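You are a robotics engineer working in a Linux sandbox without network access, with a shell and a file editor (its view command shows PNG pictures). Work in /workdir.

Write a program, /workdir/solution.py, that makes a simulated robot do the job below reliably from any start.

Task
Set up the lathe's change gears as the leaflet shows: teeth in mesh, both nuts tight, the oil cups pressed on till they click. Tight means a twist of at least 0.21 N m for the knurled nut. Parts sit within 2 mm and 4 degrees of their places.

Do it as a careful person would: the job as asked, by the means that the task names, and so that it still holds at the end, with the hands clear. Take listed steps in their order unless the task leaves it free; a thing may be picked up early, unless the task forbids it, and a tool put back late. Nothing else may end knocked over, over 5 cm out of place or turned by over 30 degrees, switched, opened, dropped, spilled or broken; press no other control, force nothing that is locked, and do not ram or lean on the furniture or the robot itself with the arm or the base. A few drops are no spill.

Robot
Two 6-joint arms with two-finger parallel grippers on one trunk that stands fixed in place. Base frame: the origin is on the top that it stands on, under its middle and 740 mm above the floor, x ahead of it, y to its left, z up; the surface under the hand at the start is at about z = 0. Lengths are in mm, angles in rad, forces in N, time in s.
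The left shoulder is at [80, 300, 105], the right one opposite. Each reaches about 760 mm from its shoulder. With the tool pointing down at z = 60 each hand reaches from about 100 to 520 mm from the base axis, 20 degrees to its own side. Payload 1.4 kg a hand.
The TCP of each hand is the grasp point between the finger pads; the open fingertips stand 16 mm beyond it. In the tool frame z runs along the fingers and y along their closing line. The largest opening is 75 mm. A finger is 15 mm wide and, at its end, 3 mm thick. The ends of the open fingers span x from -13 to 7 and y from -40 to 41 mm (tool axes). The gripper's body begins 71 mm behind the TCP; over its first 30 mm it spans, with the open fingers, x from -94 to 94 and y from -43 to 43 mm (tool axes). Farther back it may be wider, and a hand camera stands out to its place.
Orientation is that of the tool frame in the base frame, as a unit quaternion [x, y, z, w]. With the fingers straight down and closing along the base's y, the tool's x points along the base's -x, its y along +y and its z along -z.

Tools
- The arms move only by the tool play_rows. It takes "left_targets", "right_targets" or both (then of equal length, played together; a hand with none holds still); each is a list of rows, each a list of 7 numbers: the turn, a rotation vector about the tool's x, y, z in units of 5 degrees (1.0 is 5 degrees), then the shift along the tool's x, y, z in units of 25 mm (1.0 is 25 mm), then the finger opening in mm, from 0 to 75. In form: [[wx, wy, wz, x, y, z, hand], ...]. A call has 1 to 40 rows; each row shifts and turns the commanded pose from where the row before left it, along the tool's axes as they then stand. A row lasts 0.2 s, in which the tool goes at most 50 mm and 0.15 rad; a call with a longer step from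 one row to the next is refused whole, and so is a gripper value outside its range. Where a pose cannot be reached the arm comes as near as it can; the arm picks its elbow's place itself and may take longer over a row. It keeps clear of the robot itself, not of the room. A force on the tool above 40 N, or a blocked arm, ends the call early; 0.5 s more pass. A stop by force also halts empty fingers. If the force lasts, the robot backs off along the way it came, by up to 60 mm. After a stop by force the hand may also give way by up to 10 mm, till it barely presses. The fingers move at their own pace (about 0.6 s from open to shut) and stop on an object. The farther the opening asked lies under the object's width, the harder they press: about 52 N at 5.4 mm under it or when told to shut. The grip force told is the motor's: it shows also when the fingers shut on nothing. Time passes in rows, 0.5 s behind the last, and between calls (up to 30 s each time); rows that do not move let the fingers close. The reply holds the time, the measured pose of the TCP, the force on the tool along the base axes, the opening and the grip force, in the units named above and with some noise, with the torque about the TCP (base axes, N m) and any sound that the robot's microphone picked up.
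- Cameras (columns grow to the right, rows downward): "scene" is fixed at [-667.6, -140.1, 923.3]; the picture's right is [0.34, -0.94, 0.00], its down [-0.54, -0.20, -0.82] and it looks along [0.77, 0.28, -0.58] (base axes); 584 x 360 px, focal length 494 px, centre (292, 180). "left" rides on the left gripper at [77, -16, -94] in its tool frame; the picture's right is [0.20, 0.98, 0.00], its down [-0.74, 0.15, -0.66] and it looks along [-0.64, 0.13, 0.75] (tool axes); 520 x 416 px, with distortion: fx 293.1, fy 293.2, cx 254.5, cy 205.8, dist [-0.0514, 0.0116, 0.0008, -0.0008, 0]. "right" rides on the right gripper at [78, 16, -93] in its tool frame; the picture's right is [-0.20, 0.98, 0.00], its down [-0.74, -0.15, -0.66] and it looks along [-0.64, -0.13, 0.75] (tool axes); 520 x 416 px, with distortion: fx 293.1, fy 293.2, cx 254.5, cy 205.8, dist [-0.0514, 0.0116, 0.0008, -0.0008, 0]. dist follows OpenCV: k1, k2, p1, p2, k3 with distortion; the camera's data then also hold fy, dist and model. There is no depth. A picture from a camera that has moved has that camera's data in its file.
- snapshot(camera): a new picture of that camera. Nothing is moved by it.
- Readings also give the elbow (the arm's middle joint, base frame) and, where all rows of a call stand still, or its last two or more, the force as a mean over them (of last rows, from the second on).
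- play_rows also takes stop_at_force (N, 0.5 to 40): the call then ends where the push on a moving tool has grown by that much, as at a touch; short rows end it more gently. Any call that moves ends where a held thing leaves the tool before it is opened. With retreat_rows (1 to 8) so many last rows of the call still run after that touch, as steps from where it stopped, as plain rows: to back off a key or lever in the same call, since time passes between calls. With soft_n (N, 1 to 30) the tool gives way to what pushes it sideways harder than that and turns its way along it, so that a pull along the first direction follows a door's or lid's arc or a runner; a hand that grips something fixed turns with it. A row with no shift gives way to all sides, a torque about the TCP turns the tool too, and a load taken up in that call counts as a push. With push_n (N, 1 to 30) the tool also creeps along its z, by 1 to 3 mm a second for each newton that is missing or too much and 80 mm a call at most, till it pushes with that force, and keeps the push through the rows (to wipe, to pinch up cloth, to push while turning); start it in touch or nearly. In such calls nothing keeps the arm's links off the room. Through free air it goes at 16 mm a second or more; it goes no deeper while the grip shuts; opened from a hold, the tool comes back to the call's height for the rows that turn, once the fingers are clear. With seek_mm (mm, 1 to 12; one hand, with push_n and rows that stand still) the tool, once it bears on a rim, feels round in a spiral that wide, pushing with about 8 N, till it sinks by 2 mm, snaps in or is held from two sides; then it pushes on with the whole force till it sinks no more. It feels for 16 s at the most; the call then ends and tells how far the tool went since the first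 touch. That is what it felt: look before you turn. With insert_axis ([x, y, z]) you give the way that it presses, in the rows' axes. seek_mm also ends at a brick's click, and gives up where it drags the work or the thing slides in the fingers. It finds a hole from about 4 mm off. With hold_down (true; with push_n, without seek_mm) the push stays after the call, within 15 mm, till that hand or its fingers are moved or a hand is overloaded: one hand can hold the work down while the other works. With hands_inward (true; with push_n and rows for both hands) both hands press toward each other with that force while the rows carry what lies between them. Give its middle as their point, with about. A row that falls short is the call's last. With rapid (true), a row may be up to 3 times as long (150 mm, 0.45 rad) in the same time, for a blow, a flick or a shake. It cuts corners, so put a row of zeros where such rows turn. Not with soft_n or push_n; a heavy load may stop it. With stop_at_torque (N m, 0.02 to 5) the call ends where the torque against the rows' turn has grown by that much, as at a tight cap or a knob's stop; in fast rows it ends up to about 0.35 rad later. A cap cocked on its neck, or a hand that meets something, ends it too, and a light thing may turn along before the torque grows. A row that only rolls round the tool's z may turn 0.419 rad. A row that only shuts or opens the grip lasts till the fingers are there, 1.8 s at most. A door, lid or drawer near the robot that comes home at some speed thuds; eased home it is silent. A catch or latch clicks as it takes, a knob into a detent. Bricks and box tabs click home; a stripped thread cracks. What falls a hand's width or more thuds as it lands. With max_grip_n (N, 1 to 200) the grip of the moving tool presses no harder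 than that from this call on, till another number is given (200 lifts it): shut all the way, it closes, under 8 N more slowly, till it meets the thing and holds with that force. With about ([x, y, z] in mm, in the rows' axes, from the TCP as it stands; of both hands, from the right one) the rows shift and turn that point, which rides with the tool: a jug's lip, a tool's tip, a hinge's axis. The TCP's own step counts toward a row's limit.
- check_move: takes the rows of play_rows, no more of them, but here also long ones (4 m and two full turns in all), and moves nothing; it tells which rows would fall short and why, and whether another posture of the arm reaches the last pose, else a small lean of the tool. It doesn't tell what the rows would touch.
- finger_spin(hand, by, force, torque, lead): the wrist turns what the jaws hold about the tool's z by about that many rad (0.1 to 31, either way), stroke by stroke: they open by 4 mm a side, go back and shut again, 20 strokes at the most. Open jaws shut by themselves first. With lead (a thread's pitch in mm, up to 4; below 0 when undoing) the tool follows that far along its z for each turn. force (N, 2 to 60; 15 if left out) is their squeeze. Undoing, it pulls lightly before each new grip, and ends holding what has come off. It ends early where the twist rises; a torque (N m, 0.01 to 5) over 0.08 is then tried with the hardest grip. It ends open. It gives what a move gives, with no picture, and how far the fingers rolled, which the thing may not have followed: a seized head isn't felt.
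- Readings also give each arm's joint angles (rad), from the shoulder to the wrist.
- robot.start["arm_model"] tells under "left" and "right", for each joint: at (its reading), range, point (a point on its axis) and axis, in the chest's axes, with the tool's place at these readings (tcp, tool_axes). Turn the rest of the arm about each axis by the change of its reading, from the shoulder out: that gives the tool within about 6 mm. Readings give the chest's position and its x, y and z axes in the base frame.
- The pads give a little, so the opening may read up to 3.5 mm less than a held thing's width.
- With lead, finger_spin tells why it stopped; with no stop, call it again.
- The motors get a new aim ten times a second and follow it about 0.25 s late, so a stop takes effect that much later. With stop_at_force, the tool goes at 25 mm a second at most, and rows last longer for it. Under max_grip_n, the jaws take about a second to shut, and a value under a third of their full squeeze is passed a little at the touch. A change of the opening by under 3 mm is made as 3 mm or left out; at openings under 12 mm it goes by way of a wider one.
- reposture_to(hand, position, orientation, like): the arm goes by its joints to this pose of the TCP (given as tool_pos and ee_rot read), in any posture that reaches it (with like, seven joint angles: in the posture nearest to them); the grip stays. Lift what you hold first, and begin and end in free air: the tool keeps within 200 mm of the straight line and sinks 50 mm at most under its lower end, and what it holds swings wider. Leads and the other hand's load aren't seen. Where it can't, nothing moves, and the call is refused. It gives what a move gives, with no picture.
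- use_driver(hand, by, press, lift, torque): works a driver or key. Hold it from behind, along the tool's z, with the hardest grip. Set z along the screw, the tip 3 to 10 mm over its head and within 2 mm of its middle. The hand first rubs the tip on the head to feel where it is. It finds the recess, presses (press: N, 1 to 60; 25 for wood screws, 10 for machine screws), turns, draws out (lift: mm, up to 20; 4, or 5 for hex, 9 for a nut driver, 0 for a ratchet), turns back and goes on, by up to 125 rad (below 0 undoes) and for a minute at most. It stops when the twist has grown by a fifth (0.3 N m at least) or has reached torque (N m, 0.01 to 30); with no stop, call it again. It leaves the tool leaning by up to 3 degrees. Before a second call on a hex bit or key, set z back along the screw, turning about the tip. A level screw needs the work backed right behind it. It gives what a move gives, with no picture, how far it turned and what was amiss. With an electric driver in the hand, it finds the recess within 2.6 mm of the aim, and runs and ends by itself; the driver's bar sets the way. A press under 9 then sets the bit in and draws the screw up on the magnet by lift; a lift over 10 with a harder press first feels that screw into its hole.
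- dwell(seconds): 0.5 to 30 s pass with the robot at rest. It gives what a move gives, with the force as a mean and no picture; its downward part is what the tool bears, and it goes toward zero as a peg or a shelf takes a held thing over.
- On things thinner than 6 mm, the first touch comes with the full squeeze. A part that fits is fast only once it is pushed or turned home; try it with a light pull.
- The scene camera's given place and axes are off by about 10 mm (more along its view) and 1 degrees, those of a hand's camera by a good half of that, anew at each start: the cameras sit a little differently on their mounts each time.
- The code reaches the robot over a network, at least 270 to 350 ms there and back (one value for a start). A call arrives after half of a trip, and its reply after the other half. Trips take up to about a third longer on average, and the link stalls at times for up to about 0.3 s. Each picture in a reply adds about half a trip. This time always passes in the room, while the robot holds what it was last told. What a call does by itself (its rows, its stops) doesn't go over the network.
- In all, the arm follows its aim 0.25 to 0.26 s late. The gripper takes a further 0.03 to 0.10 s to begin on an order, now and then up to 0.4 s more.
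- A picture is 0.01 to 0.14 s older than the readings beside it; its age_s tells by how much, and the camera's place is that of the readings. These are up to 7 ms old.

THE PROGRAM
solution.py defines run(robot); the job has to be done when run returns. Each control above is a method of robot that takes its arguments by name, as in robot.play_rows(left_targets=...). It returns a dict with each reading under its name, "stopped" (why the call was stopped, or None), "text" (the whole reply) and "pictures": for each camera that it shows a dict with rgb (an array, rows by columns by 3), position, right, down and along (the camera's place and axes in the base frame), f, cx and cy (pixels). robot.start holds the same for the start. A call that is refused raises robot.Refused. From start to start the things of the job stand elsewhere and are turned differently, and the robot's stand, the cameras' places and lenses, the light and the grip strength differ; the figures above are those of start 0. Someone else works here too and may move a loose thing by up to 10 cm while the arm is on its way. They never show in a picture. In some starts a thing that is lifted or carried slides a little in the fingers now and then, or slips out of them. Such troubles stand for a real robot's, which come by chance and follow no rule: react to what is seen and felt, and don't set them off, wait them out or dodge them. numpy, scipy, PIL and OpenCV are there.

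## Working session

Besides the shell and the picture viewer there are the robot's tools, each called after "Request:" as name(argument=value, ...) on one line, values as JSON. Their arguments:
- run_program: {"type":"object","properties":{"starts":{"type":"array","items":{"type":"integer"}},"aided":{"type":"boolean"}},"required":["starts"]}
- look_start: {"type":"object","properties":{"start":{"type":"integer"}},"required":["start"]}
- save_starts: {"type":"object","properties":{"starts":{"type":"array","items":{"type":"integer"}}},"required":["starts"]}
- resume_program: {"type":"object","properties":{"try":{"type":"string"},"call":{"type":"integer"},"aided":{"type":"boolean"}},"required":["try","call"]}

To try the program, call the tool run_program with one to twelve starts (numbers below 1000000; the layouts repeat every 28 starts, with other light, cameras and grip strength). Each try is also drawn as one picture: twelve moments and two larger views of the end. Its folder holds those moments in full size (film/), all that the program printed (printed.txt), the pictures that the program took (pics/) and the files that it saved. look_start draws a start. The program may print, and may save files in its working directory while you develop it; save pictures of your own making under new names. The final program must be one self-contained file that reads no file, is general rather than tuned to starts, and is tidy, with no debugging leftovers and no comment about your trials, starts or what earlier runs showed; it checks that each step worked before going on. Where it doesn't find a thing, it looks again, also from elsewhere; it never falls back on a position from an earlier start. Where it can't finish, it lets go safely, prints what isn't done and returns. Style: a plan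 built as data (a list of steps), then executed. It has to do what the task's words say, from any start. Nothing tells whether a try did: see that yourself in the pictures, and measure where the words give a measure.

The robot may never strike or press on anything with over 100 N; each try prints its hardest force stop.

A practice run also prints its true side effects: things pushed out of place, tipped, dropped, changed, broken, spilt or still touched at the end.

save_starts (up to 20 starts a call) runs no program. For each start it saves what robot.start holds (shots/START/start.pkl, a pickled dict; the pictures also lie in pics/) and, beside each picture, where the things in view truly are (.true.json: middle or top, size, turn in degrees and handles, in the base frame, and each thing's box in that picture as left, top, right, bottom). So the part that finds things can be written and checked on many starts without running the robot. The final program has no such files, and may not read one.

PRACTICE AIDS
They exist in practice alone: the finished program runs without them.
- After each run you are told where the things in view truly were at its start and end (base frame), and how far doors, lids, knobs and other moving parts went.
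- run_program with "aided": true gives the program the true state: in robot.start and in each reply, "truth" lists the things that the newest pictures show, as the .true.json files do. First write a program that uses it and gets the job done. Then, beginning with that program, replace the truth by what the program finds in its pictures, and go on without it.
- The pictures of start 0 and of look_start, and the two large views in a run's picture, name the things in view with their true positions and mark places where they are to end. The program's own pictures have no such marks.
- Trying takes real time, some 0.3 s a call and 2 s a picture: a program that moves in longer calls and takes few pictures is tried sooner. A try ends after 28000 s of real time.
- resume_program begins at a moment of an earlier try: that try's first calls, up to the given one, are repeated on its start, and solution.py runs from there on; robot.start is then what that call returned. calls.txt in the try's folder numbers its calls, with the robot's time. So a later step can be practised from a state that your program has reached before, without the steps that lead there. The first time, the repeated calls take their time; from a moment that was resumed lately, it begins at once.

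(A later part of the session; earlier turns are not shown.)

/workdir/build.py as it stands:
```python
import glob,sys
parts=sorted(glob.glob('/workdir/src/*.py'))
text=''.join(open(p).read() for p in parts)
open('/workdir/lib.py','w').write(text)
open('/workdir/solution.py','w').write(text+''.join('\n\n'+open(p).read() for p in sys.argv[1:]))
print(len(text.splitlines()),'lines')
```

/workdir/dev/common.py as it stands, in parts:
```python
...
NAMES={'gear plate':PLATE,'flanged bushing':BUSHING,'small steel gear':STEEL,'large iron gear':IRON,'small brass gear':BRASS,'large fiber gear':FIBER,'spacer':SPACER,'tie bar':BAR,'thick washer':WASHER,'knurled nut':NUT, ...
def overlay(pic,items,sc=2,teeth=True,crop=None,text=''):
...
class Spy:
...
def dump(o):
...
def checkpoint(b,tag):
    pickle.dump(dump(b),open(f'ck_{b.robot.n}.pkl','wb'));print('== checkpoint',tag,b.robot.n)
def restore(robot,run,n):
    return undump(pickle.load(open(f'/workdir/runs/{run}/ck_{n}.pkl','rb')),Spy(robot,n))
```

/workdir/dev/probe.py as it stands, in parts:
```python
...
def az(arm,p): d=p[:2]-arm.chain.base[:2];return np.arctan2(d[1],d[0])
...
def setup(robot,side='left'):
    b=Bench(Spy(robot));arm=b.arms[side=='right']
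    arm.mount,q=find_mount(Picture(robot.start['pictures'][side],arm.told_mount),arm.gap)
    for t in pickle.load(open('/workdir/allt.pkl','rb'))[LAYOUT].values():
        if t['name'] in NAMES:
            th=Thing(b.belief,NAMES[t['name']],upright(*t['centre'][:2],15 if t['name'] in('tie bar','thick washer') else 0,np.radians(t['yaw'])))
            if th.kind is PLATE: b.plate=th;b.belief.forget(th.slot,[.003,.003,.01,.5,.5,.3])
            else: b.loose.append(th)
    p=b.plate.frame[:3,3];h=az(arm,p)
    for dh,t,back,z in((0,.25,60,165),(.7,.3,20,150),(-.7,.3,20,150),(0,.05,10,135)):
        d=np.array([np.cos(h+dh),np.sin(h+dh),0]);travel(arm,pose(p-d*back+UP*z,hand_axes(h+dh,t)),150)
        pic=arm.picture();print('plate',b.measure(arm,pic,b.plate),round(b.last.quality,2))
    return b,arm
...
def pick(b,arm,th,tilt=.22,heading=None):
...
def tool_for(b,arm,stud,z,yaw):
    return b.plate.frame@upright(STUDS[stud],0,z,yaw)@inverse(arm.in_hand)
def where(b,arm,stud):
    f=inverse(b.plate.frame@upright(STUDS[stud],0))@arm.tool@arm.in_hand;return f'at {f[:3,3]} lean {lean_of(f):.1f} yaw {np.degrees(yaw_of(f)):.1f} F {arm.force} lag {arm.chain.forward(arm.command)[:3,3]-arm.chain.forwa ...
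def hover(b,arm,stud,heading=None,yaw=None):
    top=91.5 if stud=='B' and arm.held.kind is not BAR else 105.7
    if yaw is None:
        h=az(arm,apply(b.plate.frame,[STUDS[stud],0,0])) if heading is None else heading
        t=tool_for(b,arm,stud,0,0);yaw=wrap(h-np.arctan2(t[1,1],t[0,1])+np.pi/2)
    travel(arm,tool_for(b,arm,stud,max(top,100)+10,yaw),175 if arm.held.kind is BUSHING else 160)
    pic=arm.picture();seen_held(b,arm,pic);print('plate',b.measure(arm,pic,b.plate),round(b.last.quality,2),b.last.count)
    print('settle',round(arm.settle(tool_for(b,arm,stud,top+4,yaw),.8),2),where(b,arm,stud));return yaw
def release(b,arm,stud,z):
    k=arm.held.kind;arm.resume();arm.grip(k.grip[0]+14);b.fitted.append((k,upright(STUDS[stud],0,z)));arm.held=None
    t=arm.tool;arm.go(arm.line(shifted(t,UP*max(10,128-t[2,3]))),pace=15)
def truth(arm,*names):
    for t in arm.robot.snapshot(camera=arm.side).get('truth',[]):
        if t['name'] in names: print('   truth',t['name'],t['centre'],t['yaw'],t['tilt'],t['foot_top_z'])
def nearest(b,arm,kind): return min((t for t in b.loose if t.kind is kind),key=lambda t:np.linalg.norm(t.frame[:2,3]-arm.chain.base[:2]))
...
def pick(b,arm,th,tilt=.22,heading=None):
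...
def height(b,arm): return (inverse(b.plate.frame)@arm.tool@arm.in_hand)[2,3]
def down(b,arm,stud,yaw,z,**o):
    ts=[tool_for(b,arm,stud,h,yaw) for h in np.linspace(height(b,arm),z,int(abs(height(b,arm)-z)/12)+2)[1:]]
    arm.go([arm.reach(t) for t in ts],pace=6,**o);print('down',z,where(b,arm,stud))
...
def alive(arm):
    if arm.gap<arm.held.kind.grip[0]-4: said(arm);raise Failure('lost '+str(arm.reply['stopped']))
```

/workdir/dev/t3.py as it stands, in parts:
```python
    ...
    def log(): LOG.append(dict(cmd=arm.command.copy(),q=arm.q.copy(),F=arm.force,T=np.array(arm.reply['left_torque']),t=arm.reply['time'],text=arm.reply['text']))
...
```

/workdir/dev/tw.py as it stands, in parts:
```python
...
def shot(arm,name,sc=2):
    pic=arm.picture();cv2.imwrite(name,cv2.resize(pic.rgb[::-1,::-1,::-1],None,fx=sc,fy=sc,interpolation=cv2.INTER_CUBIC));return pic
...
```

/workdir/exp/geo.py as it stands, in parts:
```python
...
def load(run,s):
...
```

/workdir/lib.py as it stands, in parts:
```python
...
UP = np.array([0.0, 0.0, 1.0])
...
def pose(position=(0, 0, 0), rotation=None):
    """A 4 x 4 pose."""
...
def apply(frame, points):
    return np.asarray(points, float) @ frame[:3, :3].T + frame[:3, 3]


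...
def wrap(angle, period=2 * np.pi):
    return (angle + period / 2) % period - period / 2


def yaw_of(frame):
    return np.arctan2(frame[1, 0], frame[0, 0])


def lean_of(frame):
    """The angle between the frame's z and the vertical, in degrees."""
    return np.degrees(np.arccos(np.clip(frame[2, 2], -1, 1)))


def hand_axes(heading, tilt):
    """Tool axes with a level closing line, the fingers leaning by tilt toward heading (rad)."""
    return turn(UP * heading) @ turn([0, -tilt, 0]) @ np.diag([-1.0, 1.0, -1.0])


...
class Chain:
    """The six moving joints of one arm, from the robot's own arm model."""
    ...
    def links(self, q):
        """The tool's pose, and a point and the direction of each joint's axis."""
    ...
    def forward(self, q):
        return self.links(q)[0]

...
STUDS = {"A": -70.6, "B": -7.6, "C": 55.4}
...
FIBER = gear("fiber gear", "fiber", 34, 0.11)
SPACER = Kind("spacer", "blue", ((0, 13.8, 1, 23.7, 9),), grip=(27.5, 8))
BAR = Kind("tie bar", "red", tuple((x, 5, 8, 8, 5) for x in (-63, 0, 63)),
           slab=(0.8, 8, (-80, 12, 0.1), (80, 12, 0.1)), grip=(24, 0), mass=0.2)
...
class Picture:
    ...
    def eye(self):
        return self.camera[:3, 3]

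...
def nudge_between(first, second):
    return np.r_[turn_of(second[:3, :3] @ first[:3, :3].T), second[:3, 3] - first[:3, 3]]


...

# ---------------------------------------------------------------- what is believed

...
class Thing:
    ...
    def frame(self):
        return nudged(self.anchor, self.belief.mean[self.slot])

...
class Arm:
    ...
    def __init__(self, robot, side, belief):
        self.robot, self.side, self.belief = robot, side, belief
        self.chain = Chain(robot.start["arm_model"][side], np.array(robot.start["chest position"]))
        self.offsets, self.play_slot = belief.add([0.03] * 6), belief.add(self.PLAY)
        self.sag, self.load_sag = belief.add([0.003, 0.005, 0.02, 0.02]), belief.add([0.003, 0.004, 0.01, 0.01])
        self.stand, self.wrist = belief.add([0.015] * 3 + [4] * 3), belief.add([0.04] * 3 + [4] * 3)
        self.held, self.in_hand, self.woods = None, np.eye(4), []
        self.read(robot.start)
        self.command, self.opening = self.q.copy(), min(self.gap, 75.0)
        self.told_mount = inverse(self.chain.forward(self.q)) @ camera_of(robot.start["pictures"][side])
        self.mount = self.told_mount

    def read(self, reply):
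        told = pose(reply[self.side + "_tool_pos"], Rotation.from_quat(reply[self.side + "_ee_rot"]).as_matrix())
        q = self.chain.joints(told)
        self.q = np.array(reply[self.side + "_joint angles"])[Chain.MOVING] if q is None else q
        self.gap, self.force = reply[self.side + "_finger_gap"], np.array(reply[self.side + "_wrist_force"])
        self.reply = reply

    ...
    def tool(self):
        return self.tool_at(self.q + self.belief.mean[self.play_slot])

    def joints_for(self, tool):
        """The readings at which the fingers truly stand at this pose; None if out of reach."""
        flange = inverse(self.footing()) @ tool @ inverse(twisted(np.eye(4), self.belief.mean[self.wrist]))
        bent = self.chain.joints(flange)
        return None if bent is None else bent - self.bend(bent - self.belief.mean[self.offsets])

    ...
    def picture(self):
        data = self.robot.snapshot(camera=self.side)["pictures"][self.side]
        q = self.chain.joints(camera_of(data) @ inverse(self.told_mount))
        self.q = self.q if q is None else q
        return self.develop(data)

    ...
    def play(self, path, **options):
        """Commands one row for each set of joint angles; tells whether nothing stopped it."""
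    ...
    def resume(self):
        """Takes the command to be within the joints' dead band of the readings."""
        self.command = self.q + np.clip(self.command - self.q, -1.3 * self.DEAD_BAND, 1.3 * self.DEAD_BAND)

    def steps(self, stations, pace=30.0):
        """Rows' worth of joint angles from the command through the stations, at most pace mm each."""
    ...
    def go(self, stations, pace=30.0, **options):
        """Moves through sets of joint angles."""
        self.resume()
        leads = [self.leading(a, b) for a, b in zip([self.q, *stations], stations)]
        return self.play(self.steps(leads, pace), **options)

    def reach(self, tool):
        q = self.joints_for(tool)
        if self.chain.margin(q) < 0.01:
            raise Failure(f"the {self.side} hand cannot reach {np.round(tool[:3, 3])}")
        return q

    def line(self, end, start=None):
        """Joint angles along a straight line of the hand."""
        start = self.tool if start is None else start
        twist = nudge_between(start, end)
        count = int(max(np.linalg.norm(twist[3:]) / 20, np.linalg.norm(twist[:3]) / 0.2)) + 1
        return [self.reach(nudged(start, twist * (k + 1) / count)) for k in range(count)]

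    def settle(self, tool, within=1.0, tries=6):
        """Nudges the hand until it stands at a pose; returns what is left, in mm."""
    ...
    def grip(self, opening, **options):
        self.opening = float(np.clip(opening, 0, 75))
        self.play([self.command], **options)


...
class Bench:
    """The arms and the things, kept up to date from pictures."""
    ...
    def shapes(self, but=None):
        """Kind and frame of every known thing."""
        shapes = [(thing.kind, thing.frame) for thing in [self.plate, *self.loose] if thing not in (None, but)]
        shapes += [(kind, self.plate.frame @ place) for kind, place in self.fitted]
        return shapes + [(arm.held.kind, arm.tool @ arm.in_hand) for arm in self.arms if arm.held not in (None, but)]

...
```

```bash
cd /workdir && cat > exp/t_stiff.py <<'EOF'
import sys;sys.path.insert(0,'/workdir')
from lib import *
import pickle
import matplotlib;matplotlib.use('Agg');import matplotlib.pyplot as plt
np.set_printoptions(suppress=True,precision=3,linewidth=200)
L=pickle.load(open('/workdir/runs/028_start3/log.pkl','rb'));S=pickle.load(open('/workdir/shots/3/start.pkl','rb'))
print(S['right_tool_pos'])
ch=Chain(S['arm_model']['left'],np.array(S['chest position']))
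X=[];Y=[];G=[]
for i,e in enumerate(L):
    t,P,A=ch.links(e['q']);tau=np.einsum('jk,jk->j',A,np.cross(t[:3,3]-P,e['F'])/1000+e['T'])
    X.append(e['q']-e['cmd']);Y.append(tau);G.append(i//27)
X=np.array(X);Y=np.array(Y);G=np.array(G)
fig,ax=plt.subplots(2,3,figsize=(13,7))
for j in range(6):
    ax.flat[j].scatter(X[:,j]*1000,Y[:,j],c=G,s=12);ax.flat[j].grid()
    A=np.c_[X[:,j],np.eye(4)[G]];c=np.linalg.lstsq(A,Y[:,j],rcond=None)[0];print(j,c,'res',np.std(Y[:,j]-A@c).round(3),'std',np.std(Y[:,j]).round(3),'range',X[:,j].min().round(3),X[:,j].max().round(3))
plt.tight_layout();plt.savefig('/workdir/view/stiff.png',dpi=75)
EOF
python exp/t_stiff.py
```

```text
Traceback (most recent call last):
  File "/workdir/exp/t_stiff.py", line 4, in <module>
    import matplotlib;matplotlib.use('Agg');import matplotlib.pyplot as plt
    ^^^^^^^^^^^^^^^^^
ModuleNotFoundError: No module named 'matplotlib'
```

```bash
cd /workdir && cat > exp/plot.py <<'EOF'
import numpy as np,cv2
COL=[(200,0,0),(0,150,0),(0,0,220),(0,160,200),(160,0,160),(90,90,90)]
def scatter(x,y,g=None,title='',size=(330,250),line=False):
    im=np.full((size[1],size[0],3),255,np.uint8);x=np.asarray(x,float);y=np.asarray(y,float)
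    lo=np.array([x.min(),y.min()]);hi=np.array([x.max(),y.max()]);m=(hi-lo)*.06+1e-9;lo-=m;hi+=m
    f=lambda a,b:(int((a-lo[0])/(hi[0]-lo[0])*size[0]),int(size[1]-(b-lo[1])/(hi[1]-lo[1])*size[1]))
    cv2.line(im,f(0,lo[1]),f(0,hi[1]),(200,200,200));cv2.line(im,f(lo[0],0),f(hi[0],0),(200,200,200))
    for k,(a,b) in enumerate(zip(x,y)): cv2.circle(im,f(a,b),2,COL[0 if g is None else int(g[k])%6],-1)
    cv2.putText(im,f'{title} x {lo[0]:.3g}..{hi[0]:.3g} y {lo[1]:.3g}..{hi[1]:.3g}',(3,12),0,.38,(0,0,0));cv2.rectangle(im,(0,0),size,(0,0,0));return im
def grid(ims,path,cols):
    ims=list(ims)+[ims[0]*0]*(-len(ims)%cols);cv2.imwrite(path,np.vstack([np.hstack(ims[k:k+cols]) for k in range(0,len(ims),cols)]))
EOF
python - <<'EOF'
s=open('/workdir/exp/t_stiff.py').read()
s=s.replace("import matplotlib;matplotlib.use('Agg');import matplotlib.pyplot as plt","from plot import *").replace("fig,ax=plt.subplots(2,3,figsize=(13,7))","I=[]").replace("ax.flat[j].scatter(X[:,j]*1000,Y[:,j],c=G,s=12);ax.flat[j].grid()","I.append(scatter(X[:,j]*1000,Y[:,j],G,str(j)))").replace("plt.tight_layout();plt.savefig('/workdir/view/stiff.png',dpi=75)","grid(I,'/workdir/view/stiff.png',3)")
open('/workdir/exp/t_stiff.py','w').write(s)
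EOF
python exp/t_stiff.py
```

```text
[310.8, -295.3, 181.5]
0 [24.736  0.048  0.044  0.022  0.134] res 0.204 std 0.243 range -0.016 0.012
1 [-0.277  0.124  0.079  0.481 -0.093] res 0.517 std 0.558 range -0.018 0.03
2 [70.191 -0.066  0.061  0.787 -0.148] res 0.655 std 1.167 range -0.025 0.026
3 [13.1   -0.128 -0.133  0.536 -0.141] res 0.736 std 0.824 range -0.026 0.035
4 [ 1.55  -0.007 -0.008  0.004  0.008] res 0.129 std 0.131 range -0.021 0.019
5 [3.658 0.013 0.016 0.018 0.044] res 0.052 std 0.064 range -0.032 0.018
```

View /workdir/view/stiff.png

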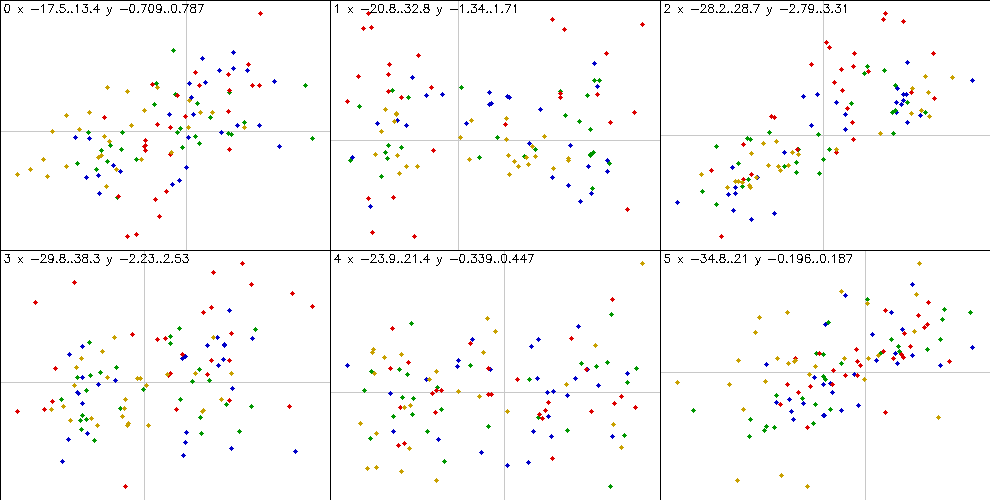

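```bash
cd /workdir && cat >> exp/t_stiff.py <<'EOF'
W=np.array([np.r_[e['F'],e['T']] for e in L])
for g in range(4):
    A=np.c_[X[G==g],np.ones((G==g).sum())];c=np.linalg.lstsq(A,W[G==g],rcond=None)[0];print(g,'res',np.std(W[G==g]-A@c,0),'std',W[G==g].std(0))
from scipy.optimize import least_squares
JJ=[]
for e in L:
    t,P,A=ch.links(e['q']);JJ.append(np.vstack([np.cross(A,t[:3,3]-P).T/1000,A.T]))
JJ=np.array(JJ)
def model(p,mode):
    tau=X*p[:6]+p[8:14]
    o=[]
    for J,t in zip(JJ,tau):
        if mode==0:
            S=np.diag([1,1,1,p[6],p[6],p[6]]);Js=S@J;o.append(S@np.linalg.solve(Js@Js.T+p[7]**2*np.eye(6),Js@t))
        elif mode==1:
            F=np.linalg.solve(J[:3]@J[:3].T+p[7]**2*np.eye(3),J[:3]@t);o.append(np.r_[F,np.linalg.lstsq(J[3:].T,t-J[:3].T@F,rcond=None)[0]])
    return np.array(o)
for mode in (0,1):
    r=least_squares(lambda p:((model(p,mode)-W)/[.3,.3,.3,.03,.03,.03]).ravel(),np.r_[80,80,80,10,10,10,1,.03,np.zeros(6)],loss='soft_l1');print(mode,r.x,np.std(model(r.x,mode)-W,0))
EOF
python exp/t_stiff.py | tail -6
```

```text
0 res [1.073 0.56  0.721 0.019 0.021 0.02 ] std [3.28  0.786 1.771 0.043 0.05  0.038]
1 res [0.692 0.472 0.58  0.019 0.021 0.021] std [2.275 1.379 1.697 0.048 0.061 0.041]
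2 res [1.393 0.439 0.977 0.018 0.027 0.018] std [3.796 0.665 1.87  0.04  0.065 0.043]
3 res [0.524 0.687 0.675 0.021 0.026 0.023] std [2.062 0.935 1.879 0.041 0.052 0.047]
0 [ 44.692  24.85  135.465  44.662  28.539  29.606   0.099   0.257   0.083  -0.013  -0.041  -0.062   0.025   0.097] [2.082 0.853 1.2   0.026 0.036 0.028]
1 [  4.599   9.967 124.243  24.852   4.732   5.748 850.334   0.237  -0.014   0.046   0.02   -0.086   0.012   0.014] [2.254 0.91  1.108 0.029 0.036 0.031]
```

```bash
cd /workdir && cat > dev/t3.py <<'EOF'
LAYOUT=3;LOG=[]
def run(robot):
    b=Bench(Spy(robot));arm=b.arms[0];rng=np.random.default_rng(0);arm.grip(0)
    def log(g): LOG.append(dict(g=g,cmd=arm.command.copy(),q=arm.q.copy(),F=arm.force,T=np.array(arm.reply['left_torque']),t=arm.reply['time'],stop=arm.reply['stopped']))
    for g,(p,h,t) in enumerate((((350,320),0,.22),((350,320),-1.1,.4),((350,320),.9,.3),((450,340),0,.5))):
        T=lambda z:pose((*p,z),hand_axes(h,t))
        arm.play(arm.steps([arm.reach(T(90))]));arm.play(arm.steps([arm.reach(T(50)),arm.reach(T(12))],8));log(g)
        q0=arm.q.copy();tl,P,A=arm.chain.links(q0);tip=apply(tl,[0,0,15]);Jv=np.cross(A,tip-P)/1000
        for F in ((0,0,-4),(0,0,-8),(0,0,-12),(0,0,-16),(0,0,-20),(4,0,-20),(-4,0,-20),(0,4,-20),(0,-4,-20),(0,0,-24),(0,0,-16),(0,0,-8)):
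            arm.play(arm.steps([q0+Jv@np.array(F)/[80,80,80,40,15,15]],6));log(g);print(g,F,arm.force,nudge_between(tl,arm.chain.forward(arm.q))*[57,57,57,1,1,1],arm.reply['stopped'] or '')
        arm.play(arm.steps([arm.reach(T(50)),arm.reach(T(90))],10))
    pickle.dump(LOG,open('log.pkl','wb'))
EOF
python build.py dev/common.py dev/probe.py dev/tw.py dev/t3.py
```

```text
823 lines
```

Request:
run_program(starts=[3], aided=true)

```text
start 3: the program ran to its end; ended at 109 s after 61 calls; force stops 0; side effects: none; picture: runs/029_start3/film.png
truly, at the start (base frame, mm): gear plate middle [380.0, 175.0, 53.0], turned -135.0 degrees; flanged bushing middle [378.0, 408.0, 26.0], turned 42.0 degrees; flanged bushing middle [526.0, 417.0, 26.0], turned -130.0 degrees; flanged bushing middle [298.0, 230.0, 26.0], turned 29.0 degrees; small steel gear middle [624.0, 449.0, 12.0], turned -45.0 degrees; large iron gear middle [182.0, 25.0, 14.0], turned -112.0 degrees; small brass gear middle [517.0, 257.0, 12.0], turned -55.0 degrees; large fiber gear middle [665.0, 320.0, 12.0], turned 64.0 degrees; spacer middle [262.0, -33.0, 12.0], turned 14.0 degrees; spacer middle [226.0, -189.0, 12.0], turned 4.0 degrees; tie bar middle [475.0, 115.0, 19.0], turned -137.0 degrees; thick washer middle [391.0, 26.0, 17.0], turned -135.0 degrees; thick washer middle [351.0, -14.0, 17.0], turned -135.0 degrees; knurled nut middle [222.0, 281.0, 7.0], turned 67.0 degrees; knurled nut middle [231.0, -83.0, 7.0], turned 156.0 degrees; oil cup middle [490.0, 538.0, 9.0], turned 161.0 degrees
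truly, at the end (base frame, mm): gear plate middle [380.0, 175.0, 53.0], turned -135.0 degrees; flanged bushing middle [378.0, 408.0, 26.0], turned 42.0 degrees; flanged bushing middle [526.0, 417.0, 26.0], turned -130.0 degrees; flanged bushing middle [298.0, 230.0, 26.0], turned 29.0 degrees; small steel gear middle [624.0, 449.0, 12.0], turned -45.0 degrees; large iron gear middle [182.0, 25.0, 14.0], turned -112.0 degrees; small brass gear middle [517.0, 257.0, 12.0], turned -55.0 degrees; large fiber gear middle [665.0, 320.0, 12.0], turned 64.0 degrees; spacer middle [262.0, -33.0, 12.0], turned 14.0 degrees; spacer middle [226.0, -189.0, 12.0], turned 4.0 degrees; tie bar middle [475.0, 115.0, 19.0], turned -137.0 degrees; thick washer middle [391.0, 26.0, 17.0], turned -135.0 degrees; thick washer middle [351.0, -14.0, 17.0], turned -135.0 degrees; knurled nut middle [222.0, 281.0, 7.0], turned 67.0 degrees; knurled nut middle [231.0, -83.0, 7.0], turned 156.0 degrees; oil cup middle [490.0, 538.0, 9.0], turned 161.0 degrees
-1.6 -2.4 -4.2] 
0 (0, 0, -24) [ 0.  -0.5 20.5] [-0.1  0.6 -0.1 -1.7 -1.2 -4.7] 
0 (0, 0, -16) [-1.8 -0.5 13.5] [-0.   0.5 -0.  -1.4 -0.7 -4. ] 
0 (0, 0, -8) [-1.2  0.7  6.2] [-0.   0.3 -0.  -0.9 -0.4 -3.6] 
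1 (0, 0, -4) [0.  0.2 0.5] [ 0.1 -0.2 -0.1  0.9 -0.3 -0.5] 
1 (0, 0, -8) [1.  0.6 6.3] [ 0.   0.2 -0.   0.  -0.2 -2.4] 
1 (0, 0, -12) [-0.1 -0.8 10.3] [ 0.   0.3  0.  -0.2  0.6 -2.4] 
1 (0, 0, -16) [ 0.1 -0.1 14.6] [ 0.1  0.4  0.1 -0.4  0.7 -2.6] 
1 (0, 0, -20) [-0.2 -0.5 18.2] [ 0.2  0.3  0.1 -0.7  0.9 -2.9] 
1 (4, 0, -20) [-1.4 -0.2 16.5] [ 0.1  0.2 -0.1 -0.2  0.7 -2.7] 
1 (-4, 0, -20) [ 1.  -0.6 20.7] [ 0.2  0.4  0.2 -2.6  0.8 -3.7] 
1 (0, 4, -20) [-1.3 -3.7 18. ] [ 0.4  0.2  0.1 -0.9  1.7 -2.8] 
1 (0, -4, -20) [-2.2  1.  19. ] [-0.2  0.1 -0.3 -0.7 -1.4 -3. ] 
1 (0, 0, -24) [-0.8 -1.3 21.3] [ 0.2  0.6 -0.  -1.7  0.9 -4.6] 
1 (0, 0, -16) [-2.5 -0.6 13.3] [ 0.1  0.1  0.  -0.8  0.7 -2.8] 
1 (0, 0, -8) [0.7 0.9 8. ] [ 0.1 -0.1 -0.1 -0.2 -0.2 -2.4] 
2 (0, 0, -4) [0.5 0.7 4. ] [-0.1 -0.1  0.1 -0.1  0.4 -1.3] 
2 (0, 0, -8) [1.8 0.9 7.9] [-0.1 -0.  -0.  -0.3 -0.1 -1.5] 
2 (0, 0, -12) [-2.3 -0.3 10.6] [-0.2  0.1 -0.  -0.6 -0.  -1.7] 
2 (0, 0, -16) [-1.8  1.1 14.8] [-0.2  0.1  0.1 -0.5 -0.2 -1.8] 
2 (0, 0, -20) [-2.2  0.8 18.7] [-0.2  0.2 -0.  -0.7 -0.3 -2. ] 
2 (4, 0, -20) [-3.7 -0.7 17. ] [-0.3  0.  -0.  -0.2 -0.5 -1.8] 
2 (-4, 0, -20) [ 1.8  0.5 21.7] [-0.1  0.5 -0.1 -2.8 -0.5 -3.2] 
2 (0, 4, -20) [-2.6 -3.6 19.8] [ 0.1  0.2  0.3 -1.   2.  -1.9] 
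2 (0, -4, -20) [-1.2  3.2 20.2] [-0.4  0.1 -0.2 -0.7 -1.7 -2.1] 
2 (0, 0, -24) [-1.7  0.2 23.2] [-0.   0.4  0.  -1.8 -0.2 -3.1] 
2 (0, 0, -16) [-3.7 -0.6 15.6] [-0.   0.1  0.  -0.6  0.5 -1.8] 
2 (0, 0, -8) [-2.9  0.5  5.7] [-0.1 -0.  -0.  -0.1 -0.  -1.4] 
3 (0, 0, -4) [-0.8 -0.7  1.3] [ 0.1  0.   0.1 -0.2  0.3 -1.5] 
3 (0, 0, -8) [-2.5 -0.1  6.8] [-0.   1.2  0.1 -5.  -0.2 -7.5] 
3 (0, 0, -12) [-0.4 -0.5  9.2] [-0.   1.4  0.1 -5.4 -0.  -7.8] 
3 (0, 0, -16) [-3.8 -1.1 14.9] [-0.   1.4  0.1 -5.8 -0.3 -8.2] 
3 (0, 0, -20) [-1.5 -1.  21. ] [-0.   1.3  0.1 -6.3 -0.5 -8.7] 
3 (4, 0, -20) [-7.1 -1.3 17.2] [-0.1  1.2 -0.  -5.8 -0.9 -8.5] 
3 (-4, 0, -20) [-3.  -1.1 22.1] [-0.   1.4  0.1 -6.5  0.3 -9.2] 
3 (0, 4, -20) [-4.1 -4.  19.8] [ 0.2  1.3  0.3 -6.4  1.3 -8.6] 
3 (0, -4, -20) [-4.4  3.6 19.2] [-0.3  1.2 -0.2 -5.9 -3.2 -8.8] 
3 (0, 0, -24) [-5.  -0.8 22.7] [ -0.1   1.8   0.1  -7.1  -0.2 -10.9] 
3 (0, 0, -16) [-3.4  0.  15.5] [-0.   1.2  0.1 -6.  -0.2 -8.4] 
3 (0, 0, -8) [-3.3 -0.6  5.9] [-0.   1.1  0.1 -5.2 -0.8 -7.6]
```

```bash
cd /workdir && cat > exp/t_stiff2.py <<'EOF'
import sys;sys.path.insert(0,'/workdir')
from lib import *
import pickle
np.set_printoptions(suppress=True,precision=3,linewidth=200)
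L=pickle.load(open('/workdir/runs/029_start3/log.pkl','rb'));S=pickle.load(open('/workdir/shots/3/start.pkl','rb'))
ch=Chain(S['arm_model']['left'],np.array(S['chest position']))
X=[];Y=[];G=[]
for i,e in enumerate(L):
    t,P,A=ch.links(e['q']);tau=np.einsum('jk,jk->j',A,np.cross(t[:3,3]-P,e['F'])/1000+e['T'])
    X.append(e['q']-e['cmd']);Y.append(tau);G.append(e['g'])
X=np.array(X);Y=np.array(Y);G=np.array(G)
for j in range(6):
    A=np.c_[Y[:,j],np.eye(4)[G]];c=np.linalg.lstsq(A,X[:,j],rcond=None)[0];print(j,'K',(1/c[0]).round(1),c[1:]*1000,'res mrad',(1000*np.std(X[:,j]-A@c)).round(1),'range',X[:,j].min().round(3),X[:,j].max().round(3))
EOF
python exp/t_stiff2.py
```

```text
0 K 97.7 [ 0.781 -0.972 -0.285 -0.823] res mrad 2.6 range -0.015 0.017
1 K 87.4 [-4.948 -5.077 -5.982 -6.783] res mrad 3.9 range -0.099 -0.009
2 K 87.1 [-8.266 -5.598 -6.473 -7.492] res mrad 6.2 range -0.077 -0.007
3 K 44.0 [ -8.567  -9.043 -13.999 -25.416] res mrad 14.3 range -0.071 0.026
4 K 13.5 [ 3.829 -2.23  -4.383  4.16 ] res mrad 6.4 range -0.077 0.05
5 K 21.5 [ 0.074 -0.193  0.197 -0.031] res mrad 3.3 range -0.01 0.012
```

```bash
cd /workdir
cat >> dev/tw.py <<'EOF'
KJ=np.array([85,85,85,42,13,15.])
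def give(arm,point,force):
    _,P,A=arm.chain.links(arm.q);return np.cross(A,point-P)@force/1000/KJ
def press(b,arm,stud,yaw,z,most=30,step=9,log=True,calls=22):
    f=0;arm.resume();stalls=0;hs=[]
    for i in range(calls):
        h=height(b,arm)
        if h<z+1.0 and (i>0 and d<.6): break
        st=min(step,max(h-z+3,3));q=arm.reach(tool_for(b,arm,stud,h-st,yaw))
        cmd=q+give(arm,(arm.tool@arm.in_hand)[:3,3],UP*(arm.held.kind.mass*9.8-f))+(np.sign(q-arm.q)*.5*arm.DEAD_BAND)*(np.abs(q-arm.q)>.004)
        if not arm.play(arm.steps([cmd],6)): print('STOP',arm.reply['stopped']);break
        d=h-height(b,arm);hs.append(f'{f:.0f}N>{height(b,arm):.1f}/{lean_of(arm.tool@arm.in_hand):.1f}')
        stalls=stalls+1 if f>=most and d<.5 else 0
        if stalls>=2: break
        f=float(np.clip(f+.45*(step-d),0,most))
    if log: print('press',' '.join(hs));print('   ',where(b,arm,stud))
    h=height(b,arm);arm.play(arm.steps([arm.q+give(arm,arm.tool[:3,3],-UP*2)],15));return h
def tyaw(arm,name):
    for cam in (arm.side,'scene'):
        for t in arm.robot.snapshot(camera=cam).get('truth',[]):
            if t['name']==name: return np.radians(t['yaw'])
EOF
cat > dev/t2.py <<'EOF'
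def run(robot):
    b=restore(robot,'025_start1',238);arm=b.arms[0]
    py=yaw_of(b.plate.frame);want=wrap(np.radians(-97)-py,np.pi)
    best=min((want,want+np.pi),key=lambda y:abs(arm.joints_for(tool_for(b,arm,'B',100,y))[5]) if arm.joints_for(tool_for(b,arm,'B',100,y)) is not None else 9)
    yaw=hover(b,arm,'B',yaw=best);checkpoint(b,'over B');print(np.degrees(tyaw(arm,'small brass gear')))
    down(b,arm,'B',yaw,78);arm.settle(tool_for(b,arm,'B',74,yaw),.8)
    press(b,arm,'B',yaw,45.7);truth(arm,'small brass gear','large iron gear');checkpoint(b,'brass down')
    release(b,arm,'B',45.7)
    for kind,stud,z in ((SPACER,'A',45.7),(FIBER,'C',45.7)):
        checkpoint(b,'before '+kind.name+stud)
        pick(b,arm,nearest(b,arm,kind));yaw=hover(b,arm,stud);checkpoint(b,'over '+stud);alive(arm)
        nm=[n for n in NAMES if NAMES[n] is kind]
        down(b,arm,stud,yaw,78);arm.settle(tool_for(b,arm,stud,74,yaw),.8)
        h=press(b,arm,stud,yaw,z);truth(arm,*nm,'small brass gear')
        if h>z+2: checkpoint(b,'stuck');return
        release(b,arm,stud,z)
    checkpoint(b,'end')
EOF
python build.py dev/common.py dev/probe.py dev/tw.py dev/t2.py
```

```text
823 lines
```

Request:
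resume_program(try="runs/025_start1", call=238, aided=true)

```text
start 1: the program ran to its end; ended at 528 s after 76 calls; force stops 0; side effects: cg fiber is still touched; picture: runs/030_start1/film.png
truly, at the start (base frame, mm): gear plate middle [373.0, 145.0, 53.0], turned -136.0 degrees; flanged bushing middle [698.0, 240.0, 26.0], turned 18.0 degrees; flanged bushing middle [488.0, 394.0, 26.0], turned 90.0 degrees; flanged bushing middle [332.0, 235.0, 26.0], turned -139.0 degrees; small steel gear middle [380.0, 431.0, 12.0], turned -176.0 degrees; large iron gear middle [218.0, 14.0, 14.0], turned -133.0 degrees; small brass gear middle [524.0, 455.0, 12.0], turned -97.0 degrees; large fiber gear middle [576.0, 257.0, 12.0], turned 66.0 degrees; spacer middle [160.0, -152.0, 12.0], turned -51.0 degrees; spacer middle [268.0, -72.0, 12.0], turned 105.0 degrees; tie bar middle [479.0, 115.0, 19.0], turned -135.0 degrees; knurled nut middle [268.0, 287.0, 7.0], turned -116.0 degrees; knurled nut middle [116.0, 201.0, 7.0], turned 177.0 degrees; oil cup middle [433.0, 311.0, 9.0], turned 85.0 degrees; oil cup middle [280.0, 176.0, 9.0], turned -20.0 degrees; oil cup middle [185.0, 191.0, 9.0], turned -174.0 degrees
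truly, at the end (base frame, mm): gear plate middle [373.0, 145.0, 53.0], turned -136.0 degrees; flanged bushing middle [333.0, 106.0, 44.0], turned -9.0 degrees; flanged bushing middle [379.0, 150.0, 44.0], turned 52.0 degrees; flanged bushing middle [424.0, 194.0, 44.0], turned -149.0 degrees; small steel gear middle [424.0, 194.0, 33.0], turned 134.0 degrees; large iron gear middle [379.0, 150.0, 35.0], turned -97.0 degrees; small brass gear middle [378.0, 150.0, 57.0], turned -97.0 degrees; large fiber gear middle [336.0, 104.0, 81.0], turned 31.0 degrees; spacer middle [424.0, 194.0, 57.0], turned 11.0 degrees; spacer middle [334.0, 106.0, 33.0], turned 134.0 degrees; tie bar middle [479.0, 115.0, 19.0], turned -135.0 degrees; thick washer middle [391.0, 26.0, 17.0], turned -135.0 degrees; thick washer middle [350.0, -11.0, 17.0], turned -127.0 degrees; knurled nut middle [268.0, 287.0, 7.0], turned -116.0 degrees; knurled nut middle [116.0, 201.0, 7.0], turned 177.0 degrees; oil cup middle [433.0, 311.0, 9.0], turned 85.0 degrees
held True 0.82 51 [-0.1 -0.8  0. ] [-1.3  0.1  0.2]
plate True 0.81 100
settle 1.25 at [ 0.6 -0.1 97.5] lean 0.4 yaw 38.7 F [-3.9  3.6 -3.7] lag [ 3.7 -4.8 -3.3] None
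== checkpoint over B 246
-97.0
down 78 at [ 1.1 -2.7 79.3] lean 0.3 yaw 38.9 F [ 1.9 -1.5  0.7] lag [ 1.  -3.6 -8.3] None
press 0N>74.3/0.5 3N>68.1/0.3 5N>61.7/0.4 6N>53.2/0.3 6N>44.8/0.3 6N>44.7/0.3
    at [-0.4 -0.2 44.7] lean 0.4 yaw 38.9 F [ 0.3 -1.   3.9] lag [ -4.7   1.9 -14.7] None
   truth large iron gear [379.0, 150.0, 35.0] -97.0 1 [21.0, 50.0]
   truth small brass gear [378.0, 150.0, 57.0] -97.0 0 [45.0, 69.0]
== checkpoint brass down 260
== checkpoint before spacerA 262
see spacer True 0.95 [3.  0.7 0. ] tilt 0.22
settle 0.65
gripped    n=267 t=457.3 gap 26.6 F [ 0.5 -7.8  1.6] lag [ 0.1 -0.1  3.7] None
lifted     n=268 t=458.8 gap 26.6 F [-0.7 -0.7 -3.4] lag [ 0.1 -0.8 12.8] None
held True 0.98 52 [ 0.1 -0.4  0. ] [ 0.4  0.1 -0.8]
plate True 0.69 146
settle 1.0 at [  0.9  -0.1 110.6] lean 0.2 yaw 146.6 F [-3.   1.5 -2.2] lag [ 6.  -1.  -2.5] None
== checkpoint over A 273
down 78 at [ 1.2  0.9 77.3] lean 0.1 yaw 146.7 F [ 2.  -0.3  0.1] lag [ 0.1  1.7 -6.6] None
press 0N>68.6/0.3 2N>62.0/0.1 3N>54.8/0.1 4N>46.6/0.2 4N>44.9/0.1 7N>44.5/0.1
    at [ 1.3 -0.2 44.5] lean 0.1 yaw 146.6 F [ 1.4 -1.3  7.8] lag [ -7.3   3.  -22.7] None
   truth small brass gear [378.0, 150.0, 57.0] -97.0 1 [45.0, 69.0]
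   truth spacer [424.0, 194.0, 57.0] 11.0 0 [45.0, 69.0]
   truth spacer [334.0, 106.0, 33.0] 134.0 0 [21.0, 45.0]
== checkpoint before fiber gearC 285
see fiber gear True 0.83 [ 7.7 -1.7 -0. ] tilt 0.28
settle 1.05
gripped    n=291 t=495.3 gap 28.8 F [-7.8  1.6 -0.4] lag [-1.2  1.2 -7. ] None
lifted     n=292 t=496.8 gap 28.8 F [-5.8  0.1 -2.2] lag [-3.9  0.8 -6.5] None
held True 0.88 51 [-0.  -0.1  0. ] [0.8 0.1 0.5]
plate True 0.79 159
settle 0.52 at [  0.4  -0.4 109.1] lean 0.3 yaw 171.5 F [ 0.7 -0.2 -2.5] lag [-0.1  0.5  7.4] None
== checkpoint over C 298
down 78 at [ 0.1  0.4 78.5] lean 0.2 yaw 171.4 F [ 5.4 -1.7  1.1] lag [-0.2  0.6  0.7] None
press 0N>71.1/0.6 3N>68.5/0.7 6N>68.3/1.0 9N>67.7/0.9 13N>67.2/0.9 17N>67.0/1.4 21N>65.7/1.1 24N>61.5/0.5 27N>61.0/0.6 30N>60.5/0.8 30N>60.4/0.8
    at [-0.2  1.  60.4] lean 0.8 yaw 171.4 F [-0.4  0.2 34.1] lag [-33.6  23.8 -66.8] None
   truth small brass gear [378.0, 150.0, 57.0] -97.0 0 [45.0, 69.0]
   truth large fiber gear [336.0, 104.0, 81.0] 31.0 2 [66.0, 95.0]
== checkpoint stuck 314
```

View /workdir/runs/030_start1/seen.png

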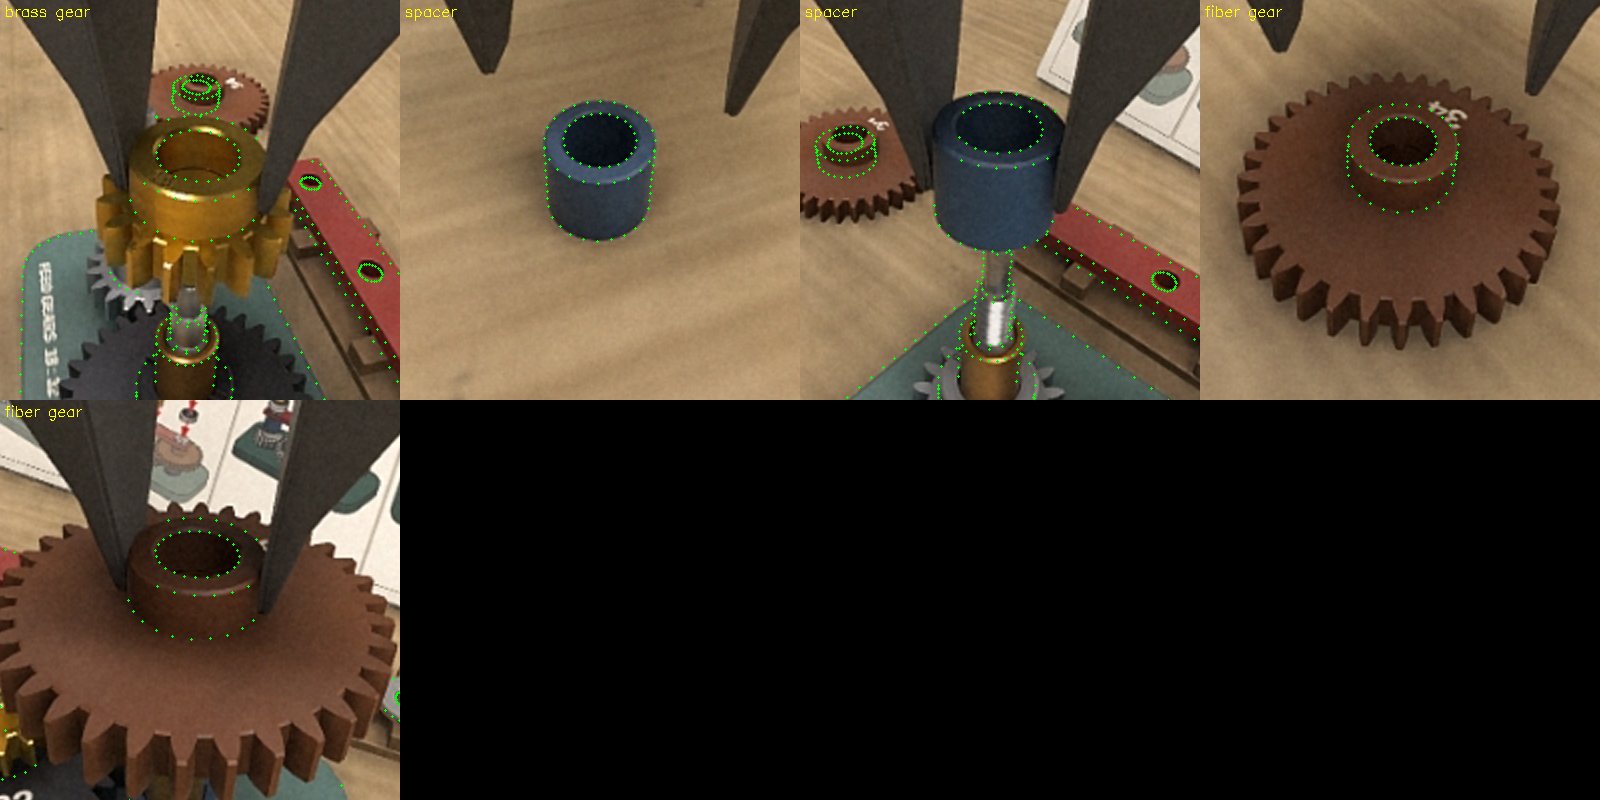

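```bash
cd /workdir
ls runs/030_start1/pics | tail -20
```

```text
290_left.json
290_left.png
297_left.json
297_left.png
311_left.json
311_left.png
315_left.json
315_left.png
322_left.json
322_left.png
335_left.json
335_left.png
339_left.json
339_left.png
347_left.json
347_left.png
368_left.json
368_left.png
```

```bash
cd /workdir && cat > dev/t2.py <<'EOF'
def run(robot):
    b=restore(robot,'030_start1',298);arm=b.arms[0];yaw=np.radians(171.5)
    def rep(): 
        f=arm.tool@arm.in_hand;print('believed',apply(f,[0,0,12]),'stud',apply(b.plate.frame,[STUDS['C'],0,69]),where(b,arm,'C'));truth(arm,'large fiber gear')
    rep();pic=arm.picture();cv2.imwrite('a.png',overlay(pic,b.shapes(),2,False))
    down(b,arm,'C',yaw,78);rep();arm.settle(tool_for(b,arm,'C',74,yaw),.8);rep()
    down(b,arm,'C',yaw,66);rep()
EOF
python build.py dev/common.py dev/probe.py dev/tw.py dev/t2.py
```

```text
823 lines
```

Request:
resume_program(try="runs/030_start1", call=298, aided=true)

```text
start 1: the program ran to its end; ended at 514 s after 8 calls; force stops 0; side effects: cg fiber is still touched; picture: runs/031_start1/film.png
truly, at the start (base frame, mm): gear plate middle [373.0, 145.0, 53.0], turned -136.0 degrees; flanged bushing middle [698.0, 240.0, 26.0], turned 18.0 degrees; flanged bushing middle [488.0, 394.0, 26.0], turned 90.0 degrees; flanged bushing middle [332.0, 235.0, 26.0], turned -139.0 degrees; small steel gear middle [380.0, 431.0, 12.0], turned -176.0 degrees; large iron gear middle [218.0, 14.0, 14.0], turned -133.0 degrees; small brass gear middle [524.0, 455.0, 12.0], turned -97.0 degrees; large fiber gear middle [576.0, 257.0, 12.0], turned 66.0 degrees; spacer middle [160.0, -152.0, 12.0], turned -51.0 degrees; spacer middle [268.0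, -72.0, 12.0], turned 105.0 degrees; tie bar middle [479.0, 115.0, 19.0], turned -135.0 degrees; knurled nut middle [268.0, 287.0, 7.0], turned -116.0 degrees; knurled nut middle [116.0, 201.0, 7.0], turned 177.0 degrees; oil cup middle [433.0, 311.0, 9.0], turned 85.0 degrees; oil cup middle [280.0, 176.0, 9.0], turned -20.0 degrees; oil cup middle [185.0, 191.0, 9.0], turned -174.0 degrees
truly, at the end (base frame, mm): gear plate middle [373.0, 145.0, 53.0], turned -136.0 degrees; flanged bushing middle [333.0, 106.0, 44.0], turned -9.0 degrees; flanged bushing middle [379.0, 150.0, 44.0], turned 52.0 degrees; flanged bushing middle [424.0, 194.0, 44.0], turned -149.0 degrees; small steel gear middle [424.0, 194.0, 33.0], turned 135.0 degrees; large iron gear middle [379.0, 150.0, 35.0], turned -97.0 degrees; small brass gear middle [378.0, 150.0, 57.0], turned -97.0 degrees; large fiber gear middle [334.0, 106.0, 75.0], turned 35.0 degrees; spacer middle [424.0, 194.0, 57.0], turned 5.0 degrees; spacer middle [334.0, 106.0, 33.0], turned 134.0 degrees; tie bar middle [479.0, 115.0, 19.0], turned -135.0 degrees; thick washer middle [391.0, 26.0, 17.0], turned -135.0 degrees; thick washer middle [350.0, -11.0, 17.0], turned -127.0 degrees; knurled nut middle [268.0, 287.0, 7.0], turned -116.0 degrees; knurled nut middle [116.0, 201.0, 7.0], turned 177.0 degrees; oil cup middle [433.0, 311.0, 9.0], turned 85.0 degrees
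believed [332.7 106.5 121. ] stud [333.2 106.5  68.9] at [  0.4  -0.4 109.1] lean 0.3 yaw 171.5 F [ 0.7 -0.2 -2.5] lag [-0.1  0.5  7.4] None
   truth large fiber gear [334.0, 105.0, 117.0] 35.0 1 [105.0, 130.0]
down 78 at [-0.2 -0.4 79.3] lean 0.0 yaw 171.4 F [ 3.6 -1.7  0.6] lag [ 0.1 -0.2 -0.1] None
believed [333.1 106.9  91.2] stud [333.2 106.5  68.9] at [-0.2 -0.4 79.3] lean 0.0 yaw 171.4 F [ 3.6 -1.7  0.6] lag [ 0.1 -0.2 -0.1] None
   truth large fiber gear [335.0, 106.0, 87.0] 35.0 0 [75.0, 99.0]
believed [333.6 106.5  87.2] stud [333.2 106.5  68.9] at [-0.3  0.3 75.3] lean 0.2 yaw 171.4 F [ 2.9 -2.4  0.8] lag [-0.4  0.2 -0.4] None
   truth large fiber gear [335.0, 106.0, 83.0] 35.0 0 [71.0, 95.0]
down 66 at [-0.1 -0.  67.3] lean 0.2 yaw 171.5 F [ 0.3 -0.4  1.3] lag [-0.2  0.3 -8.1] None
believed [333.2 106.5  79.3] stud [333.2 106.5  68.9] at [-0.1 -0.  67.3] lean 0.2 yaw 171.5 F [ 0.3 -0.4  1.3] lag [-0.2  0.3 -8.1] None
   truth large fiber gear [334.0, 106.0, 75.0] 35.0 0 [63.0, 87.0]
```

```bash
cd /workdir && cat > dev/t2.py <<'EOF'
def short(arm,*names):
    return [(t['centre'],t['yaw'],t['tilt']) for t in arm.robot.snapshot(camera=arm.side).get('truth',[]) if t['name'] in names and t['centre'][2]>28]
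def run(robot):
    b=restore(robot,'030_start1',298);arm=b.arms[0];yaw=np.radians(171.5)
    down(b,arm,'C',yaw,78);arm.settle(tool_for(b,arm,'C',74,yaw),.8);down(b,arm,'C',yaw,66)
    for k in range(4):
        h=press(b,arm,'C',yaw,49,most=14);print(short(arm,'large fiber gear','small brass gear'))
        if h<52: break
        arm.go([arm.reach(tool_for(b,arm,'C',h+5,yaw))],pace=6);yaw+=np.radians(3.5);arm.go([arm.reach(tool_for(b,arm,'C',h+4,yaw))],pace=6);print(short(arm,'large fiber gear','small brass gear'))
    release(b,arm,'C',45.7);checkpoint(b,'before bar')
    th=nearest(b,arm,BAR);a=az(arm,th.frame[:3,3])
    pick(b,arm,th,.22,lambda:a+wrap(yaw_of(th.frame)-a,np.pi));checkpoint(b,'bar held')
    yaw=min((0,np.pi),key=lambda y:abs(wrap(yaw_of(b.plate.frame)+y-yaw_of(th.frame))))
    hover(b,arm,'B',yaw=yaw);checkpoint(b,'bar over');print(short(arm,'tie bar'))
    for z in (100,92,85):
        down(b,arm,'B',yaw,z);print(short(arm,'tie bar'))
    press(b,arm,'B',yaw,71,most=8);print(short(arm,'tie bar'));checkpoint(b,'bar down')
    release(b,arm,'B',71);print(short(arm,'tie bar'));checkpoint(b,'before washer');shot(arm,'a.png')
EOF
python build.py dev/common.py dev/probe.py dev/tw.py dev/t2.py
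```

```text
823 lines
```

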